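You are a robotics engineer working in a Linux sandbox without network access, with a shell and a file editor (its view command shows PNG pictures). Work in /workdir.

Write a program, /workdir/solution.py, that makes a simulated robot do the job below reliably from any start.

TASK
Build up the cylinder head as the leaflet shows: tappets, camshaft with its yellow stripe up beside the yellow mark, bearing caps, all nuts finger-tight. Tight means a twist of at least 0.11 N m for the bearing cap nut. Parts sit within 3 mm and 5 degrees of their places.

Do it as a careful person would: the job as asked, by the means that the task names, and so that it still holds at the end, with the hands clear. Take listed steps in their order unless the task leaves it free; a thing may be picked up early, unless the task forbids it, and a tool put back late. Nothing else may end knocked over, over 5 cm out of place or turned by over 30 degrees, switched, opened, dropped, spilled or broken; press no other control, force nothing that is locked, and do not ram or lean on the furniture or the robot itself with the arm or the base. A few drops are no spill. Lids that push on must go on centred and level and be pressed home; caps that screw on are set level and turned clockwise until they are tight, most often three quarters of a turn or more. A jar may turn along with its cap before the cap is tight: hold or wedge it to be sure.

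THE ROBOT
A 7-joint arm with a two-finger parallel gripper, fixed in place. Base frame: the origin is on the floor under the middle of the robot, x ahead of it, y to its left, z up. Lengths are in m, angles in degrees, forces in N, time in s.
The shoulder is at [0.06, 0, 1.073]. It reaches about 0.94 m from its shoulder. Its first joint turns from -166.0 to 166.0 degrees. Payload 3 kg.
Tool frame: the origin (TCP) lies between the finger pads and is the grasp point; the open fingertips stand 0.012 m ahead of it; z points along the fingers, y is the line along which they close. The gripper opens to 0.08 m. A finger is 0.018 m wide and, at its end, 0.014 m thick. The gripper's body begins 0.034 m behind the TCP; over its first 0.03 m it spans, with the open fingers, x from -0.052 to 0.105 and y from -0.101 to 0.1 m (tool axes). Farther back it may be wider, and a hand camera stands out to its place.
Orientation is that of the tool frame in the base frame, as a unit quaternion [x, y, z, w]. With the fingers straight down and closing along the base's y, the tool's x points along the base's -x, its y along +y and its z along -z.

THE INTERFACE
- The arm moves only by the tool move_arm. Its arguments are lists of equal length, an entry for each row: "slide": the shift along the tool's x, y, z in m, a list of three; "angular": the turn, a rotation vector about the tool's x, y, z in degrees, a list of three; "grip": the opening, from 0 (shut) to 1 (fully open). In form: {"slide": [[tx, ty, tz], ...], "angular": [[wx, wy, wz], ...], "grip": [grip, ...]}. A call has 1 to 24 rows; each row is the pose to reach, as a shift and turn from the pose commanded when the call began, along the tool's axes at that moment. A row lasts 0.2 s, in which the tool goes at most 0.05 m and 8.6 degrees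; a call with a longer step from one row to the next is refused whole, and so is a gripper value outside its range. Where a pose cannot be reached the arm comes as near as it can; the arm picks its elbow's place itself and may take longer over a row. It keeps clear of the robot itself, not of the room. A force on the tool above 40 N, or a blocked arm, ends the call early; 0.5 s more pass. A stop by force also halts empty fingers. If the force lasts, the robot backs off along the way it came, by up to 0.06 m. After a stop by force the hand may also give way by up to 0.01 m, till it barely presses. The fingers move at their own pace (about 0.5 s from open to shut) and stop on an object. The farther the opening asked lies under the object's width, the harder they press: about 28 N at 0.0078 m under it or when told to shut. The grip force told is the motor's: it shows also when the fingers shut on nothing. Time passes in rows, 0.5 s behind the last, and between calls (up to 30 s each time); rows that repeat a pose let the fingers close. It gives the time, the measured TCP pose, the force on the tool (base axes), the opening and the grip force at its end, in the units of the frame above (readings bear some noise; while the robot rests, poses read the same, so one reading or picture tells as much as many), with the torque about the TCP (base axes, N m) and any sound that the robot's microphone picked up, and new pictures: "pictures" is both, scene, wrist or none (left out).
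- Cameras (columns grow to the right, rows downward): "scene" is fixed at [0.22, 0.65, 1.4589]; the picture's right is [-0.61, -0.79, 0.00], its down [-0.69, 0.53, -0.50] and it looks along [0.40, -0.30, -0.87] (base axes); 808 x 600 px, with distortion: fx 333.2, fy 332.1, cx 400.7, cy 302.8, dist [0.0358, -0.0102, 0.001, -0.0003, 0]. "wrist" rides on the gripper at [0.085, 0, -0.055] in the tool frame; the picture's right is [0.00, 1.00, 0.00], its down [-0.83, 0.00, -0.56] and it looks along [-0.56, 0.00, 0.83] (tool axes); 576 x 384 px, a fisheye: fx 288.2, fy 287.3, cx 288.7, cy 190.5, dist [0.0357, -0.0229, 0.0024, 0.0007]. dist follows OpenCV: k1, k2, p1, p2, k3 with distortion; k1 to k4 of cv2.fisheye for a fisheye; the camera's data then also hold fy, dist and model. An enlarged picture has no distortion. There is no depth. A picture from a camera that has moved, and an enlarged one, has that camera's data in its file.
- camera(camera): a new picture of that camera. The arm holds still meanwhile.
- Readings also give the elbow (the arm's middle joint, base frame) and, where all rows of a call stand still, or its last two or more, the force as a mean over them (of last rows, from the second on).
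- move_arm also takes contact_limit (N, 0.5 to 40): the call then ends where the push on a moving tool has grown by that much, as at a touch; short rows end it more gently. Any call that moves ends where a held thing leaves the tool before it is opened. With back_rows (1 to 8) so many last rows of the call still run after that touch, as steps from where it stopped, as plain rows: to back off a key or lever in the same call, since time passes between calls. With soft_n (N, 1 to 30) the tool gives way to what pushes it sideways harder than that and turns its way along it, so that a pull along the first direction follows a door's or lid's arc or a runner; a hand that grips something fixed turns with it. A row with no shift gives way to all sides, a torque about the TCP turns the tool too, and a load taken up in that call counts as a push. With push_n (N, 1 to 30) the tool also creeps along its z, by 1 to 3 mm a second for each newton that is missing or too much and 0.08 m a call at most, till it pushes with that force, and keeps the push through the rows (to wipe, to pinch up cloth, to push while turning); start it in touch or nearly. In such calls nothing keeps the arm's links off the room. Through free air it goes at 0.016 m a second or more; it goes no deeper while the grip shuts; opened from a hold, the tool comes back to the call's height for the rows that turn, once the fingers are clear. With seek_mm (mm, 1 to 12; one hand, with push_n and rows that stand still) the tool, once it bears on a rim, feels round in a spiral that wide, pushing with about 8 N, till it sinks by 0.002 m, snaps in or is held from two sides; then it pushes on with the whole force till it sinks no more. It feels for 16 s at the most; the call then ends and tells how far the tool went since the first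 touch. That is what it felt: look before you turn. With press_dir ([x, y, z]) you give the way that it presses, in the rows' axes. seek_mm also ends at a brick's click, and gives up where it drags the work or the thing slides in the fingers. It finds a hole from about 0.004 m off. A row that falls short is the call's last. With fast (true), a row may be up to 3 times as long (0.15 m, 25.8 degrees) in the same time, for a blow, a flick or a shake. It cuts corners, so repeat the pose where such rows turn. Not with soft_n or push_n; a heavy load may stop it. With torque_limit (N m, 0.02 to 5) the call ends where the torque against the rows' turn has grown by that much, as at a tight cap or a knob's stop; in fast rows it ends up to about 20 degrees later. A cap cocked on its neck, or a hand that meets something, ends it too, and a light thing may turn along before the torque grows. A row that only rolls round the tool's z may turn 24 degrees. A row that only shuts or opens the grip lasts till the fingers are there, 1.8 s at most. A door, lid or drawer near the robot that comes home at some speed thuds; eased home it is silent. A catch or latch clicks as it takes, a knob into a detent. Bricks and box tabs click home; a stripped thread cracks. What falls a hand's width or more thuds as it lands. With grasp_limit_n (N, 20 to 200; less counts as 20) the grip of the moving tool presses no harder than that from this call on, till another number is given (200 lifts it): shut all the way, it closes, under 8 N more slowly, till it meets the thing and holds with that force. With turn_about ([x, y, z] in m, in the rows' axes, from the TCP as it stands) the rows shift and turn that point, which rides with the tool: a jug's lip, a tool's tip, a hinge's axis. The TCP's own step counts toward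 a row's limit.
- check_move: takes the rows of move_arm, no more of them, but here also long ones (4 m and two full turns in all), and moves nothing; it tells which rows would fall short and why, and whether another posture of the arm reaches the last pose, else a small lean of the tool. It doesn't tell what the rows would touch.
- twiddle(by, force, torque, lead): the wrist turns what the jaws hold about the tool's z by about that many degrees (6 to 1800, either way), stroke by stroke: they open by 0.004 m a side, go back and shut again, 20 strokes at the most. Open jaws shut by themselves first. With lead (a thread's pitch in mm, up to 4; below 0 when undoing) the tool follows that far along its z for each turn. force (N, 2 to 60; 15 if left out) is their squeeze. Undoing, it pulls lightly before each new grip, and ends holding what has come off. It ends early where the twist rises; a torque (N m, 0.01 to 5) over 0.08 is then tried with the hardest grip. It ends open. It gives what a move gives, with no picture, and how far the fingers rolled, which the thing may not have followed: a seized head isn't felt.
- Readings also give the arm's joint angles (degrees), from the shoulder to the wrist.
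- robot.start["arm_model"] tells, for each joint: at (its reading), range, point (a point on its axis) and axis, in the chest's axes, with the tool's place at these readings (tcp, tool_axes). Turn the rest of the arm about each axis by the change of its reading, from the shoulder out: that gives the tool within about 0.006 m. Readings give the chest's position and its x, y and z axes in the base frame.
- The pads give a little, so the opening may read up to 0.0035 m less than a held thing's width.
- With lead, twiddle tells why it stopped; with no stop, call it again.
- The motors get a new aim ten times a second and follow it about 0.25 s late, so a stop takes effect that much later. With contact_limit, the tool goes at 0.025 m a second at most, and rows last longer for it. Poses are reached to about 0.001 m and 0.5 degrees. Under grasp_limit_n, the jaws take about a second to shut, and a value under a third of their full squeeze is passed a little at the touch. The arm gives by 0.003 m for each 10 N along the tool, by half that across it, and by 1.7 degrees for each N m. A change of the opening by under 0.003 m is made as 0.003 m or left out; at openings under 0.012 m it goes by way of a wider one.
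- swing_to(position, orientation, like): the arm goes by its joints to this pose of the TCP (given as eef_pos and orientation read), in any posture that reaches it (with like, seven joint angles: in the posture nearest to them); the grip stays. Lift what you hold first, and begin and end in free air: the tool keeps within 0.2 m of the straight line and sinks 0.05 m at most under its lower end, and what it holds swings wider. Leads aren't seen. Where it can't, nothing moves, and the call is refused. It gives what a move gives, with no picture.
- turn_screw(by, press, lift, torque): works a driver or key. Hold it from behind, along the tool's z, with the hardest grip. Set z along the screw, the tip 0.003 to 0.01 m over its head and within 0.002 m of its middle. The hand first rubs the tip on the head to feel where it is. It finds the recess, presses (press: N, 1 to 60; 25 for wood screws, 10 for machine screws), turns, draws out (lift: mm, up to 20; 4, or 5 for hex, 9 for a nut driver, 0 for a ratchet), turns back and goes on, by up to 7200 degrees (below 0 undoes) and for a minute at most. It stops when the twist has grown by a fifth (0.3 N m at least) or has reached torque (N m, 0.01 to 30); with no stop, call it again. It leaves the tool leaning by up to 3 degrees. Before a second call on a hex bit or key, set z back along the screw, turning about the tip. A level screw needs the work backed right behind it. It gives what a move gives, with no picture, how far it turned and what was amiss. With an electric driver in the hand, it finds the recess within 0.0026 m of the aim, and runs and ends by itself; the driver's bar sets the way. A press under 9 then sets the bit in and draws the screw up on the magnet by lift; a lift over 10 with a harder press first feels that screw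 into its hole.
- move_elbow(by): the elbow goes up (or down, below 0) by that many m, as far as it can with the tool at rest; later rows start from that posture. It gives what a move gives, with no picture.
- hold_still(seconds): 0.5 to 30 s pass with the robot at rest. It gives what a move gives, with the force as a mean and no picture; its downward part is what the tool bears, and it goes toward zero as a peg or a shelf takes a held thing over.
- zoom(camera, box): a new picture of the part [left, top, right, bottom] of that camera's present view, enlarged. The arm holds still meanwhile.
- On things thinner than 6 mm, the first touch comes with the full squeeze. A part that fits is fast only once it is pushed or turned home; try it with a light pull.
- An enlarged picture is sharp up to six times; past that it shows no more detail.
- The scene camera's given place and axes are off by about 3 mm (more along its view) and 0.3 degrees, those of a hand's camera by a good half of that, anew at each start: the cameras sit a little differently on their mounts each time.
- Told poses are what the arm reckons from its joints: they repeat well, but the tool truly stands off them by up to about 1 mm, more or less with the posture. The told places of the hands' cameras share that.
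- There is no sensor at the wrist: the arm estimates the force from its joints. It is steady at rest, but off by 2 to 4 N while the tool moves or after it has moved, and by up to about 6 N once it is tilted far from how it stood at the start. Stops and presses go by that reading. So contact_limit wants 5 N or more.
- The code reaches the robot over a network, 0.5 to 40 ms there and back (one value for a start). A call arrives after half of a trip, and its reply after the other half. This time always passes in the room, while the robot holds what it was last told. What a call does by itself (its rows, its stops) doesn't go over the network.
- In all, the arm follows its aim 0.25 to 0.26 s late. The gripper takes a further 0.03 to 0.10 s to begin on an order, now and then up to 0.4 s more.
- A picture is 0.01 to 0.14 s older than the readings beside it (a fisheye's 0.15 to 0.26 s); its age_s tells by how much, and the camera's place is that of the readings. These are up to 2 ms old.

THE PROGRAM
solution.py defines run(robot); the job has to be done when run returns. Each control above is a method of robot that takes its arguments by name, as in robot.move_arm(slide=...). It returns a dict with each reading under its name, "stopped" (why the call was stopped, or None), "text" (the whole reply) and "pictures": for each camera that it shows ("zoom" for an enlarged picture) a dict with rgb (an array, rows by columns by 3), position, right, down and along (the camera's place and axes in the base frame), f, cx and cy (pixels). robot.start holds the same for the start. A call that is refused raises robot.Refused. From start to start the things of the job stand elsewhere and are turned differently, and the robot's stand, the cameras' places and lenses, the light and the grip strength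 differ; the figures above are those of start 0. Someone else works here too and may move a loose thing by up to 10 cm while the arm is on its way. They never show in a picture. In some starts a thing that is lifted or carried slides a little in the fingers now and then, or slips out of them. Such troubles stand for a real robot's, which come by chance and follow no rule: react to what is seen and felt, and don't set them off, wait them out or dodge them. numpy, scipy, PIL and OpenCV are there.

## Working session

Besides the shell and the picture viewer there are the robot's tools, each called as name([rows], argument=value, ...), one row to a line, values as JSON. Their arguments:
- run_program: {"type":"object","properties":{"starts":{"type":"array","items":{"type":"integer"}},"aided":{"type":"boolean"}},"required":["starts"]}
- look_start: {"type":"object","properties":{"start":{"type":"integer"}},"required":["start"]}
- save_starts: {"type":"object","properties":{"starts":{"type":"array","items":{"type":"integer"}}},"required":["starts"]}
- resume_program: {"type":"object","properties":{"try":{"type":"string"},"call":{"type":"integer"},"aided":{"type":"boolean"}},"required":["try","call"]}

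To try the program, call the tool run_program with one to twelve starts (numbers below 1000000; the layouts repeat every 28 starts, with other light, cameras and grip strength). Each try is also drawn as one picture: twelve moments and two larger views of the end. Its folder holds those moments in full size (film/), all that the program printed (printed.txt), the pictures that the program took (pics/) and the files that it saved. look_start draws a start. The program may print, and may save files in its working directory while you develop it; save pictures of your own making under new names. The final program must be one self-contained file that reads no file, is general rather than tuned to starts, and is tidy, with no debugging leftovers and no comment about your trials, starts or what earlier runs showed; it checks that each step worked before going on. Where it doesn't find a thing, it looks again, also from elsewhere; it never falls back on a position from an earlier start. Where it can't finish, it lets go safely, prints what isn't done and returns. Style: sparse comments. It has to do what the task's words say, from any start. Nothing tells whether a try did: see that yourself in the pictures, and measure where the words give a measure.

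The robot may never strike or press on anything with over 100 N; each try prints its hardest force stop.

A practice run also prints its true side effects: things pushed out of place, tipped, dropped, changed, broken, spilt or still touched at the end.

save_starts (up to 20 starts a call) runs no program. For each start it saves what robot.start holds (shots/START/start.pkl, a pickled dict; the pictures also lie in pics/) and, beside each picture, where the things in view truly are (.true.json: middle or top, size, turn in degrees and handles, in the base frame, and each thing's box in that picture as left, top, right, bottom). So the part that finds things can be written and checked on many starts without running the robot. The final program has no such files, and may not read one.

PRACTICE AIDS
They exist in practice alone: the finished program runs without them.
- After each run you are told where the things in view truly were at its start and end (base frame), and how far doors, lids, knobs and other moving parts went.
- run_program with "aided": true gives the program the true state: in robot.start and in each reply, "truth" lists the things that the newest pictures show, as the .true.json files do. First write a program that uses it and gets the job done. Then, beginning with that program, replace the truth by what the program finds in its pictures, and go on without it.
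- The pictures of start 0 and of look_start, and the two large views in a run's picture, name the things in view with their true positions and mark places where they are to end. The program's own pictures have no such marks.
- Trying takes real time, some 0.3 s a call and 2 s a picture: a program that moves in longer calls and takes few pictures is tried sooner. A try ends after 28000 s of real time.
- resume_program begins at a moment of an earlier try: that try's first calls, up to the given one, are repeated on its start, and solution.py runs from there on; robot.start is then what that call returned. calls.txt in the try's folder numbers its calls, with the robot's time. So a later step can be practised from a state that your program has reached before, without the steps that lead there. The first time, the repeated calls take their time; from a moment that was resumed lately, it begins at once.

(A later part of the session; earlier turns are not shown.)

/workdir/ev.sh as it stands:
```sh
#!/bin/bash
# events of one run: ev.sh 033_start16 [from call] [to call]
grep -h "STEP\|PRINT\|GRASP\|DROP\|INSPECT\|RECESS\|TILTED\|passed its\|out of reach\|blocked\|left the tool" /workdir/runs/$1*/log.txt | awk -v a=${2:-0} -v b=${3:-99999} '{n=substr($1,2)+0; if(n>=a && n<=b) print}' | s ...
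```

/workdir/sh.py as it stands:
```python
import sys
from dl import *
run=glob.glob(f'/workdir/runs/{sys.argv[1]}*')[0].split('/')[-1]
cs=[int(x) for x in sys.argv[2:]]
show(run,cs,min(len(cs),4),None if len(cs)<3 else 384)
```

```bash
cd /workdir && grep -v "  zoom\|  camera" runs/040_start57/log.txt | grep -v "  mv" | head -24 | cut -c1-175; ./ev.sh 040_start65 | sed -n 1,60p | cut -c1-135; python3 sh.py 040_start57 $(grep "  zoom" runs/040_start57/log.txt | head -5 | awk '{print substr($1,2)}')
```

```text
[17 30s] fit head [480.1, 479.4, 823.3] yaw -45.03 tilt 0.0 moved [0.1, 1.4, -1.2] [0.0, 0.0, -0.0] share 0.91 
[17 30s] fit head [480.1, 479.4, 823.3] yaw -45.04 tilt 0.0 moved [0.1, -0.6, 4.8] [0.0, 0.0, -0.0] share 0.91 
[17 30s] fit head [480.1, 479.4, 823.4] yaw -45.03 tilt 0.0 moved [0.1, 1.4, -7.1] [0.0, 0.0, -0.0] share 0.9 
[17 30s] fit head [480.0, 479.5, 823.5] yaw 134.95 tilt 0.0 moved [-0.0, 1.5, -1.0] [0.0, 0.0, -0.0] share 0.37 
[25 44s] fit head [480.8, 479.9, 821.0] yaw -44.93 tilt 0.0 moved [0.6, 0.4, -2.3] [0.0, 0.0, 0.1] share ([0.28, 1.11, 2.73], [0.17, -0.07, -0.13]) 
[29 52s] fit head [480.5, 479.8, 824.5] yaw -44.96 tilt 0.0 moved [-0.2, -0.1, 0.0] [0.0, 0.0, -0.0] share ([0.56, 0.7, -0.74], [-0.02, -0.11, -0.12]) 
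[36 68s]    swing_to
[44 91s] fit head [480.0, 479.8, 824.0] yaw -44.95 tilt 0.0 moved [-0.6, 0.0, -0.5] [0.0, 0.0, 0.1] share 0.9 
[44 91s] fit head [480.0, 479.8, 824.0] yaw -44.94 tilt 0.0 moved [-0.6, -0.0, 5.5] [0.0, 0.0, 0.1] share 0.9 
[44 91s] fit head [479.8, 479.7, 823.9] yaw 135.04 tilt 0.0 moved [1.2, -0.0, -0.6] [0.0, 0.0, 0.0] share 0.35 
[44 91s] fit head [480.0, 479.8, 824.0] yaw -44.95 tilt 0.0 moved [1.4, -0.0, -6.5] [0.0, 0.0, 0.1] share 0.9 
[52 105s] fit head [480.7, 480.1, 822.5] yaw -44.88 tilt 0.0 moved [0.7, 0.3, -1.4] [0.0, 0.0, 0.1] share ([0.88, -0.5, 1.36], [-0.33, -0.2, -0.22]) 
[56 113s] fit head [480.5, 480.0, 824.3] yaw -44.92 tilt 0.0 moved [-0.1, -0.1, 0.0] [0.0, 0.0, -0.0] share ([1.0, -0.45, -0.5], [-0.33, -0.22, -0.18]) 
[58 121s]    swing_to
[66 141s] fit head [480.3, 480.1, 824.1] yaw -44.84 tilt 0.0 moved [-0.2, 0.1, -0.2] [0.0, 0.0, 0.2] share 0.9 
[66 141s] fit head [480.3, 480.1, 824.0] yaw -44.85 tilt 0.0 moved [-0.2, 0.1, 5.7] [0.0, 0.0, 0.2] share 0.9 
[66 141s] fit head [480.3, 480.1, 824.1] yaw -44.84 tilt 0.0 moved [1.8, 0.1, -6.2] [0.0, 0.0, 0.2] share 0.91 
[66 141s] fit head [477.8, 480.8, 823.6] yaw 135.17 tilt 0.0 moved [-0.6, 0.8, -0.7] [0.0, 0.0, 0.2] share 0.34 
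[74 155s] fit head [481.6, 480.9, 822.9] yaw -44.61 tilt 0.0 moved [1.3, 0.8, -1.2] [0.0, 0.0, 0.2] share ([0.2, 1.69, 0.77], [-0.18, -0.14, -0.44]) 
[78 164s] fit head [481.4, 480.6, 824.4] yaw -44.74 tilt 0.0 moved [-0.2, -0.3, 0.0] [0.0, 0.0, -0.1] share ([0.33, 1.13, -0.63], [-0.25, -0.17, -0.31]) 
[78 164s] PRINT Stopped: the cylinder head was not found. Not done: finding the head, finding the parts, large tappet 1, large tappet 2, large tappet 3, small tappet 1, small 
[29] INSPECT [0.19, 0.694] [] missing [0, 0, 3, 6]
[31] INSPECT [0.724, 0.266] [] missing [0, 0, 0, 0]
[31] STEP 0 large 1 ['large', -129] call 31
[34] GRASP large [130.0, 651.0, 757.0] lies 0 final True tilt 0 askew 0 shift 0.0 w 33.0 room 18.3 err [-0.6, -0.0, -0.1] yaw -4.0 tt 0
[39] DROP forced flip
[41] TILTED large silver [0.027, 0.723, 0.785] -40.0 50
[47] GRASP large [229.0, 664.0, 757.0] lies 0 final True tilt 0 askew 0 shift 0.0 w 33.0 room 19.8 err [-0.5, -0.1, -0.1] yaw -4.0 tt 0
[52] RECESS large False err [0.4, 0.5, 0.5] yaw -4.0 tt 0
[59] STEP 1 large 2 ['large', -29] call 59
[61] GRASP large [210.0, 761.0, 757.0] lies 0 final True tilt 0 askew 0 shift 0.0 w 33.0 room 18.0 err [-0.7, -0.2, -0.1] yaw -4.0 tt 0
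[66] RECESS large False err [0.9, 0.2, 0.4] yaw -4.0 tt 0
[73] STEP 2 large 3 ['large', 71] call 73
[77] INSPECT [0.027, 0.723] ['large'] missing [0, 0, 0, 0]
[79] GRASP large [56.0, 724.0, 753.0] lies 0 final True tilt 0 askew 0 shift 0.0 w 33.0 room 34.0 err [-0.9, 0.5, -0.1] yaw -5.0 tt 0
[84] RECESS large False err [0.7, 0.4, 0.5] yaw -5.0 tt 0
[84] DROP 3
[85] PRINT large 3: a large slipped out of the fingers
[88] TILTED large silver [0.067, 0.788, 0.753] 25.0 180
[88] INSPECT [0.209, 0.698] ['large'] missing [0, 0, 0, 0]
[90] GRASP large [66.0, 788.0, 753.0] lies 0 final True tilt 0 askew 0 shift 0.0 w 33.0 room 50.0 err [-1.1, -0.2, -0.1] yaw -5.0 tt 18
[95] TILTED large silver [0.066, 0.788, 0.783] 25.0 180
[95] RECESS large True err [0.5, 0.2, 0.8] yaw 5.0 tt 180
[97] TILTED large silver [0.027, 0.733, 0.786] 39.0 130
[103] TILTED large silver [0.051, 0.741, 0.753] 64.0 180
[105] INSPECT [0.027, 0.733] ['large'] missing [1, 0, 0, 0]
[120] INSPECT [0.05, 0.739] ['large'] missing [0, 0, 0, 0]
[122] GRASP large [51.0, 740.0, 753.0] lies 0 final True tilt 0 askew 0 shift 0.0 w 33.0 room 34.2 err [-0.2, -0.7, -0.1] yaw -4.0 tt 1
[127] TILTED large silver [0.051, 0.74, 0.783] 64.0 180
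[127] RECESS large True err [0.3, 0.4, 0.4] yaw -4.0 tt 180
[129] TILTED large silver [0.028, 0.733, 0.786] 74.0 130
[135] TILTED large silver [0.051, 0.742, 0.753] 110.0 180
[137] INSPECT [0.027, 0.733] ['large'] missing [0, 0, 0, 0]
[139] GRASP large [51.0, 742.0, 753.0] lies 0 final True tilt 0 askew 0 shift 0.0 w 33.0 room 34.3 err [0.3, -0.0, -0.1] yaw 0.0 tt 180
[144] TILTED large silver [0.051, 0.742, 0.783] 110.0 180
[144] RECESS large True err [-0.0, -0.2, 0.7] yaw -0.0 tt 180
[146] TILTED large silver [0.027, 0.733, 0.785] 105.0 130
[152] TILTED large silver [0.053, 0.724, 0.753] 55.0 180
[154] INSPECT [0.027, 0.733] ['large'] missing [0, 0, 0, 0]
[156] GRASP large [53.0, 724.0, 753.0] lies 0 final True tilt 0 askew 0 shift 0.0 w 33.0 room 34.0 err [0.1, 0.1, -0.1] yaw -5.0 tt 180
[161] TILTED large silver [0.053, 0.724, 0.783] 55.0 180
[161] RECESS large True err [0.2, -0.0, 0.9] yaw -5.0 tt 180
[163] TILTED large silver [0.026, 0.723, 0.783] 71.0 136
[169] TILTED large silver [0.053, 0.721, 0.753] 45.0 180
[171] INSPECT [0.027, 0.723] ['large'] missing [0, 0, 0, 0]
[173] GRASP large [52.0, 721.0, 753.0] lies 0 final True tilt 0 askew 0 shift 0.0 w 33.0 room 34.0 err [-0.6, -0.2, -0.1] yaw -5.0 tt 1
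[178] TILTED large silver [0.053, 0.721, 0.783] 45.0 180
[178] RECESS large True err [0.2, -0.0, 0.4] yaw -5.0 tt 180
[180] TILTED large silver [0.027, 0.732, 0.786] 60.0 130
[186] TILTED large silver [0.051, 0.728, 0.753] 11.0 180
[188] INSPECT [0.027, 0.733] ['large'] missing [1, 0, 0, 0]
[203] INSPECT [0.052, 0.727] ['large'] missing [0, 0, 0, 0]
[203] PRINT Stopped: no large could be taken. Not done: large 3, small 1, small 2, small 3, camshaft, cap 1, cap 2, cap 3, nut 1, nut 2
```

View /workdir/v/a.png

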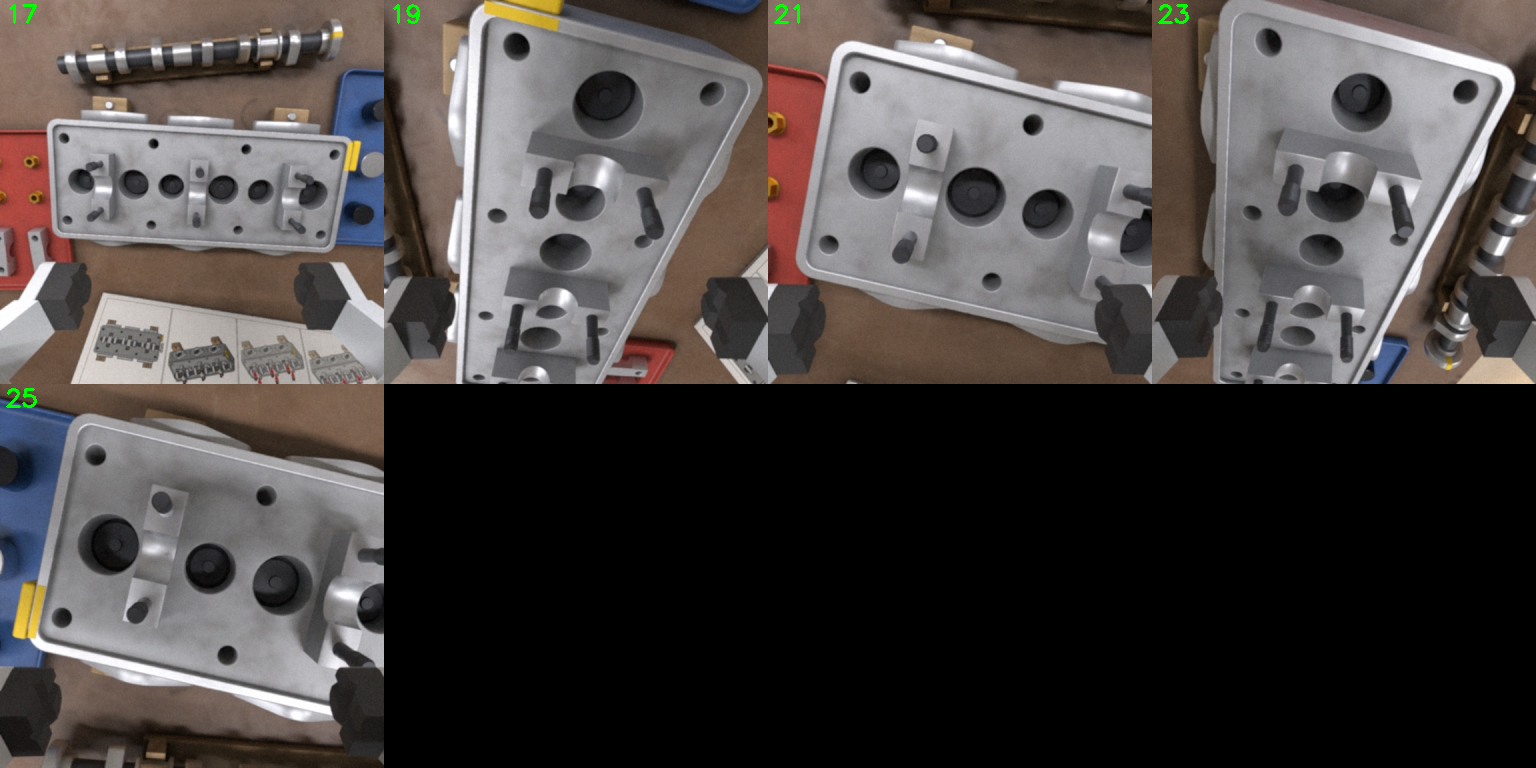

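```bash
cd /workdir && wc -l src/*.py && cat src/a_base.py src/b_shapes.py
```

```text
  293 src/a_base.py
  158 src/b_shapes.py
  207 src/c_vision.py
  155 src/d_parts.py
  241 src/e_bench.py
  397 src/f_job.py
  128 src/z_dev.py
 1579 total
"""Builds up the cylinder head: tappets, camshaft, bearing caps and nuts."""
import contextlib
import functools
import itertools

import cv2
import numpy as np
from scipy.ndimage import gaussian_filter1d
from scipy.spatial.transform import Rotation

MM = 0.001
UP = np.array([0.0, 0.0, 1.0])
SHOULDER = np.array([0.06, 0.0, 1.073])


class Mishap(Exception):
    """A step went wrong and may be tried again."""


class Slipped(Mishap):
    def __init__(self, kind):
        super().__init__(f'a {kind.name} slipped out of the fingers')
        self.kind = kind


class Unfinished(Exception):
    pass


def rot(axis, degrees):
    return cv2.Rodrigues(np.eye(3)['xyz'.index(axis)] * np.radians(degrees))[0]


def unit(v):
    v = np.asarray(v, float)
    return v / (np.linalg.norm(v, axis=-1, keepdims=True) + 1e-12)


def angle_between(a, b):
    return np.degrees(np.arccos(np.clip(a @ b, -1, 1)))


def turn_onto(a, b):
    """The shortest turn that takes one direction to another."""
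    return cv2.Rodrigues(unit(np.cross(a, b)) * np.radians(angle_between(a, b)))[0]


def wrap(angle, period=360.0):
    return (angle + period / 2) % period - period / 2


def heading(v):
    return np.degrees(np.arctan2(v[1], v[0]))


def azimuth(p):
    return heading(p - SHOULDER)


def apart(a, b):
    return np.linalg.norm((np.asarray(a) - b)[..., :2], axis=-1)


def polar(angle, radius, z):
    return np.r_[SHOULDER[:2], z] + rot('z', angle)[:, 0] * radius


def down(yaw, tilt=0.0, lean=0.0):
    """Fingers down, the camera behind them as seen along yaw; tilt raises the camera's side."""
    return rot('z', yaw) @ np.diag([-1.0, 1.0, -1.0]) @ rot('y', tilt) @ rot('x', lean)


def twist(tool):
    """The tool's yaw against the way from the shoulder, within the range of the last joint."""
    return 47 + wrap(heading([tool.R[1, 1], -tool.R[0, 1]]) - azimuth(tool.p) - 47)


def stretch(tool):
    """How far the wrist is from the shoulder."""
    v = tool.local(SHOULDER) + 0.2067 * UP
    return np.hypot(v[2], np.hypot(v[0], v[1]) - 0.088)


def reachable(tool):
    return 0.235 < stretch(tool) < 0.714 and apart(tool.p, SHOULDER) > 0.3 and -98 < twist(tool) < 202


class Frame:
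    def __init__(self, p, R):
        self.p, self.R = np.array(p, float), np.array(R, float)

    def at(self, *x):
        return self.world(np.array(x, float) * MM)

    def world(self, x):
        return x @ self.R.T + self.p

    def local(self, x):
        return (x - self.p) @ self.R

    def moved(self, step):
        """Shifted (m) and turned (rad) along its own axes."""
        return Frame(self.world(step[:3]), self.R @ Rotation.from_rotvec(step[3:]).as_matrix())

    def raised(self, height):
        return Frame(self.p + UP * height, self.R)

    def turned(self, degrees):
        return Frame(self.p, rot('z', degrees) @ self.R)

    def flipped(self):
        return Frame(self.p, self.R @ rot('x', 180))

    def __matmul__(self, other):
        return Frame(self.world(other.p), self.R @ other.R)

    @property
    def inv(self):
        return Frame(-self.p @ self.R, self.R.T)

    @property
    def yaw(self):
        return heading(self.R[:, 0])

    @property
    def tilt(self):
        return angle_between(self.R[:, 2], UP)


class View:
    """A picture with its camera, corrected by the arm's calibration; screens hide parts of it."""

    def __init__(self, picture, arm=None, screens=()):
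        self.picture = picture
        self.rgb = (picture['rgb'] * (arm.white if arm else 1)).astype(np.float32)
        self.screens = list(screens)
        self.f = np.array([picture['f'], picture.get('fy', picture['f'])])
        self.centre = np.array([picture['cx'], picture['cy']])
        self.fisheye = picture['dist'] if picture.get('model') == 'fisheye' else None
        u, _, v = np.linalg.svd(np.array([picture['right'], picture['down'], picture['along']]).T)
        self.told = Frame(picture['position'], u @ v)
        self.eye = self.told.moved(arm.mount) if arm else self.told

    def project(self, x, eye=None):
        c = (eye or self.eye).local(x)
        if self.fisheye is None:
            return c[..., :2] / np.maximum(c[..., 2:], 1e-6) * self.f + self.centre
        r = np.linalg.norm(c[..., :2], axis=-1, keepdims=True) + 1e-12
        t = np.arctan2(r, c[..., 2:])
        bend = 1 + sum(k * t ** (2 * i + 2) for i, k in enumerate(self.fisheye))
        return c[..., :2] / r * t * bend * self.f + self.centre

    def inside(self, uv):
        return ((uv > 1) & (uv < np.array(self.rgb.shape[1::-1]) - 2)).all(-1)

    def sample(self, x):
        uv = self.project(x).astype(np.float32)
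        seen = self.inside(uv)
        for shape, place in self.screens:
            seen[seen] = ~shape.hides(place.local(x[seen]), place.local(self.eye.p))
        return cv2.remap(self.rgb, uv[..., 0], uv[..., 1], cv2.INTER_LINEAR), seen


class Arm:
    def __init__(self, robot):
        self.robot = robot
        self.reply = robot.start
        self.aim = self.pose
        self.opening = min(0.08, self.reply['width'])
        self.held = None
        self.mount = np.zeros(6)
        self.white = np.ones(3)
        self.lens = robot.camera(camera='wrist')['pictures']['wrist']
        self.camera = self.pose.inv @ View(self.lens).told

    @property
    def pose(self):
        return Frame(self.reply['eef_pos'], Rotation.from_quat(self.reply['orientation']).as_matrix())

    @property
    def width(self):
        return self.reply['width']

    def follow(self, path, **options):
        """Runs through the poses; tells whether the last one was reached."""
        for i in range(0, len(path), 24):
            rows = [self.aim.inv @ f for f in path[i:i + 24]]
            self.reply = self.robot.move_arm(
                slide=[r.p.tolist() for r in rows],
                angular=[Rotation.from_matrix(r.R).as_rotvec(degrees=True).tolist() for r in rows],
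                grip=[self.opening / 0.08] * len(rows), **options)
            short = self.reply['stopped'] or 'out of reach' in self.reply['text']
            self.aim = self.pose if short or 'push_n' in options else path[i:i + 24][-1]
            if self.held and (self.width < self.held.kind.least - 3 * MM or 'left the' in str(self.reply['stopped'])):
                lost, self.held = self.held, None
                raise Slipped(lost.kind)
            if short:
                return False
        return True

    @staticmethod
    def leg(a, b, step=0.04, swing=False):
        """Poses from a to b, straight or (swing) round the shoulder."""
        yaws = [azimuth(f.p) + twist(f) for f in (a, b)]
        level = rot('z', -yaws[0]) @ a.R
        tip = Rotation.from_matrix(level.T @ rot('z', -yaws[1]) @ b.R).as_rotvec()
        ends = np.array([[azimuth(f.p), apart(f.p, SHOULDER), f.p[2]] for f in (a, b)])
        arc = np.radians(abs(ends[1, 0] - ends[0, 0])) * ends[:, 1].max()
        length = np.hypot(arc, np.linalg.norm(ends[1, 1:] - ends[0, 1:])) if swing else np.linalg.norm(b.p - a.p)
        turn = np.hypot(yaws[1] - yaws[0], np.degrees(np.linalg.norm(tip)))
        n = int(max(1, np.ceil(length / step), np.ceil(turn / max(4, 200 * step))))
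        return [Frame(polar(*(ends[0] + (ends[1] - ends[0]) * t)) if swing else a.p + (b.p - a.p) * t,
                      rot('z', yaws[0] + (yaws[1] - yaws[0]) * t) @ level @ Rotation.from_rotvec(tip * t).as_matrix())
                for t in np.arange(1, n + 1) / n]

    def route(self, goal, height):
        """Up to the height, across and down."""
        over = [Frame(np.r_[f.p[:2], max(f.p[2], height)], f.R) for f in (self.aim, goal)]
        path = self.leg(self.aim, over[0]) + self.leg(*over, swing=True) + self.leg(over[1], goal)
        path = [Frame(f.p + unit(SHOULDER - f.p) * max(0, stretch(f) - 0.714), f.R) for f in path]
        return [f for a, b in zip([self.aim] + path, path) for f in self.leg(a, b, 0.042)]

    def glide(self, path):
        """Moves through free air and settles."""
        if not self.follow(path + path[-1:] * 2):
            raise Mishap('the arm was stopped on its way')
        # Sag and drift are taken into the aim, so that the next move ends where it should.
        drift = self.aim.inv @ self.pose
        self.aim = self.aim.moved(0.6 * np.r_[drift.p, Rotation.from_matrix(drift.R).as_rotvec()])

    def go(self, goal, step=0.04):
        self.glide(self.leg(self.aim, goal, step))

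    def unwind(self):
        """Brings the elbow back up after a pose close to the base has swung it aside."""
        if abs(self.reply['joint angles'][2]) < 50 or self.held:
            return
        angle = azimuth(self.aim.p)
        high = Frame(polar(angle, 0.45, SHOULDER[2] + 0.03), down(angle + 90))
        self.follow(self.route(Frame(high.p, self.aim.R), high.p[2]))
        with contextlib.suppress(self.robot.Refused):
            self.reply = self.robot.swing_to(position=high.p.tolist(), orientation=Rotation.from_matrix(high.R).as_quat().tolist(),
                                             like=[angle, -20, 0, 130, 0, 70, -80])
        self.aim = self.pose

    def spin(self, goal):
        """Rolls the wrist to the goal, in the long rows that a plain roll allows."""
        start, turn = self.aim, twist(goal) - twist(self.aim)
        n = int(abs(turn) / 23) + 1
        path = [start.moved(np.r_[0, 0, 0, 0, 0, -np.radians(turn) * t]) for t in np.arange(1, n + 1) / n]
        self.follow([Frame(start.p + (goal.p - start.p) * (i + 1) / n, f.R) for i, f in enumerate(path)] + [goal])

    def touch(self, goal, limit=6.0, step=0.002):
        """Moves slowly till the goal or a touch; returns how far above the goal it ended."""
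        self.follow(self.leg(self.aim, goal, step) + [goal], contact_limit=limit)
        return self.pose.p[2] - goal.p[2]

    def feel(self, goal):
        """Rests the fingertips on what lies on the way down to the goal; returns their height."""
        self.touch(goal, 5)
        self.follow([self.aim] * 6, push_n=5)
        return self.pose.at(0, 0, 12)[2]

    def seek(self, force=8.0, span=3.0):
        """Feels round for an opening; tells whether one was found."""
        return not self.follow([self.aim] * 3, push_n=force, seek_mm=span, press_dir=(-UP @ self.aim.R).tolist())

    def grip(self, opening):
        self.opening = opening
        return self.follow([self.aim] * 3)

    def release(self, opening):
        self.held = None
        self.grip(opening)

    def viewpoint(self, target, distance, yaw, tilt):
        """The pose that looks at the target, tilted less where the arm can't reach otherwise."""
        poses = [Frame(target - R @ self.camera.world(UP * distance), R) for R in (down(yaw, t) for t in range(tilt, -21, -4))]
        return next((f for f in poses if reachable(f) and stretch(f) < 0.69), poses[-1])

    def look(self, target=None, half=0.0):
        """A wrist picture, enlarged round the target if one is given."""
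        if target is None:
            picture = self.robot.camera(camera='wrist')['pictures']['wrist']
        else:
            wide, eye = View(self.lens), self.pose @ self.camera
            h = np.clip(wide.f[0] * np.arctan2(half, np.linalg.norm(target - eye.p)), 44, 190)
            u, v = np.clip(wide.project(target, eye), h, np.array([575, 383]) - h)
            box = [int(u - h), int(v - h), int(u + h), int(v + h)]
            picture = self.robot.zoom(camera='wrist', box=box)['pictures']['zoom']
        # The camera's place is taken from the tool's, so that what is seen agrees with how the arm moves.
        picture = dict(picture, position=self.pose.world(self.camera.p))
        return View(picture, self, [(finger_shape(self.width), self.pose)])
class Shape:
    """Edges to match in pictures, and convex solids that hide edges. Given in mm, kept in m."""

    def __init__(self, spacing=2.0):
        self.spacing = spacing
        self.points, self.tangents = np.zeros((0, 3)), np.zeros((0, 3))
        self.barrels, self.solids, self.radius = [], [], 0.0

    def line(self, *corners):
        for a, b in zip(np.array(corners[:-1], float), np.array(corners[1:], float)):
            n = max(1, round(np.linalg.norm(b - a) / self.spacing))
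            self.points = np.r_[self.points, (a + np.outer((np.arange(n) + 0.5) / n, b - a)) * MM]
            self.tangents = np.r_[self.tangents, np.tile(unit(b - a), (n, 1))]

    @staticmethod
    def spokes(axis, angles):
        u = np.array([0.0, 1.0, 0.0])
        return np.outer(np.cos(angles), u) + np.outer(np.sin(angles), np.cross(axis, u))

    def circle(self, centre, radius, axis=UP, share=1.0):
        n = max(12, round(2 * np.pi * radius * share / self.spacing))
        spokes = self.spokes(axis, (np.arange(n) + 0.5) / n * 2 * np.pi * share)
        self.points = np.r_[self.points, (np.array(centre) + radius * spokes) * MM]
        self.tangents = np.r_[self.tangents, np.cross(axis, spokes)]

    def solid(self, normals, corners):
        self.solids.append((normals, ((normals * corners).sum(1) - 0.15) * MM))
        self.radius = max(self.radius, np.linalg.norm(abs(corners).max(0)) * MM)

    def box(self, low, high):
        self.solid(np.r_[-np.eye(3), np.eye(3)], np.array([low] * 3 + [high] * 3))

    def barrel(self, a, b, radius, ends=True, sides=True, faces=24):
        a, b = np.array(a, float), np.array(b, float)
        axis = unit(b - a)
        spokes = self.spokes(axis, np.arange(faces) / faces * 2 * np.pi)
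        self.solid(np.r_[spokes, [-axis, axis]], np.r_[a + radius * spokes, [a, b]])
        if ends:
            self.circle(a, radius, axis)
            self.circle(b, radius, axis)
        if sides:
            n = max(1, round(np.linalg.norm(b - a) / self.spacing))
            self.barrels.append(((a + np.outer((np.arange(n) + 0.5) / n, b - a)) * MM, axis, radius * MM))

    def hides(self, points, eye):
        hidden = np.zeros(len(points), bool)
        near = np.linalg.norm(np.cross(unit(points - eye), eye), axis=1) < self.radius
        points = points[near]
        for normals, offsets in self.solids if near.any() else ():
            room, rate = offsets - points @ normals.T, (eye - points) @ normals.T + 1e-12
            enter = np.where(rate < 0, room / rate, 0).max(1)
            hidden[near] |= np.maximum(enter, 0) < np.where(rate > 0, room / rate, 1).min(1)
        return hidden

    def edges(self, frame, eye, screens=()):
        """Points and directions of the edges seen from the eye, in the shape's own frame."""
        local = frame.local(eye)
        points, tangents = [self.points], [self.tangents]
        for spine, axis, radius in self.barrels:
            out = local - spine[0] - axis * ((local - spine[0]) @ axis)
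            c = min(1.0, radius / np.linalg.norm(out))
            for side in (-1, 1):
                points.append(spine + radius * (c * unit(out) + side * np.sqrt(1 - c * c) * np.cross(axis, unit(out))))
                tangents.append(np.tile(axis, (len(spine), 1)))
        points, tangents = np.concatenate(points), np.concatenate(tangents)
        hidden = self.hides(points, local)
        for shape, place in screens:
            hidden |= shape.hides(place.local(frame.world(points)), place.local(eye))
        return points[~hidden], tangents[~hidden]


BORES = {'large tappet': (-129, -29, 71), 'small tappet': (-71, 29, 129)}
SADDLES = (0, -100, 100)
STUDS = [(x, y) for x in SADDLES for y in (-24, 24)]
LOBES = (-129, -71, -29, 29, 71, 129)
BOLT_HOLES = [(x, y) for x in (-146, -50, 50, 146) for y in (-46, 46)]
BENCH = 0.74  # usual bench height: only aims the first look
DECK = 0.0845
STUD = 53.5
TRAY = 0.004
HOVER = 0.045
PITCH = 0.00125


def head_shape():
    s = Shape(2.5)
    for x, y, radius in [(x, 0, 16.7) for x in BORES['large tappet']] + [(x, 0, 14.2) for x in BORES['small tappet']]:
        s.circle((x, y, 0), radius)
    for x, y in BOLT_HOLES:
        s.circle((x, y, 0), 5.4)
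    s.box((-164, -68, -85), (164, 68, 0))
    s.box((-135, -84, -85), (135, 84, -10))
    for x in SADDLES:
        s.box((x - 10, -35, 0), (x + 10, 35, 25))
    for x, y in STUDS:
        s.box((x - 5, y - 5, 25), (x + 5, y + 5, 56))
    return s


def tappet_shape(radius):
    s = Shape()
    s.barrel((0, 0, -11.8), (0, 0, 12.5), radius)
    return s


def cap_shape():
    s = Shape()
    x, y, arch = 8.7, 33.6, 12.3
    s.box((-x, -y, -10), (x, y, 9.7))
    s.line((-x, -y, 9.7), (x, -y, 9.7), (x, y, 9.7), (-x, y, 9.7), (-x, -y, 9.7))
    for side in (-1, 1):
        s.line(*[(a * x, b * side, -10) for a, b in ((-1, arch), (-1, y), (1, y), (1, arch), (-1, arch))])
        s.circle((x * side, 0, -10), arch, np.array([1.0, 0, 0]), 0.5)
        for end in (-1, 1):
            s.line((x * side, y * end, -10), (x * side, y * end, 9.7))
            s.circle((0, 24 * side, 10 * end), 5)
    return s


def nut_shape():
    s = Shape(1.0)
    s.barrel((0, 0, -5.5), (0, 0, -4), 8, sides=False)
    s.barrel((0, 0, -4), (0, 0, 5.5), 6.5, ends=False, sides=False, faces=6)
    corners = [rot('z', a)[:, 0] * 7.5 for a in range(0, 361, 60)]
    s.line(*[c + UP * 5.5 for c in corners])
    for c in corners[:6]:
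        s.line(c - UP * 4, c + UP * 5.5)
    for z in (-5.5, 5.5):
        s.circle((0, 0, z), 4.1)
    return s


def camshaft_shape():
    s = Shape(2.5)
    for a, b, radius in [(-178.5, -168.5, 22), (-114, -111, 15.5), (-89, -86, 15.5), (-11, 11, 12), (89, 111, 12)]:
        s.barrel((a, 0, 0), (b, 0, 0), radius)
    s.barrel((-161, 0, 0), (146.5, 0, 0), 10, ends=False)
    s.barrel((-168.5, 0, 0), (-161, 0, 0), 13, ends=False, sides=False)
    s.barrel((-111, 0, 0), (-89, 0, 0), 12, ends=False, sides=False)
    for x in LOBES:
        s.barrel((x - 6, 0, 0), (x + 6, 0, 0), 21, ends=False, sides=False)
        for face in (-6, 6):
            s.circle((x + face * 1.02, 0, 0), 10.1, np.array([1.0, 0, 0]))
    return s


def finger_shape(width):
    s = Shape()
    w = width / MM / 2
    for side in (-1, 1):
        for inner, outer, z0, z1 in [(0, 19, -10, 13), (8, 34, -34, -8)]:
            ys = sorted([side * (w + inner), side * (w + outer)])
            s.box((-11, ys[0], z0), (11, ys[1], z1))
    s.box((-52, -110, -90), (35, 110, -32))
    return s


HEAD, CAMSHAFT = head_shape(), camshaft_shape()
```

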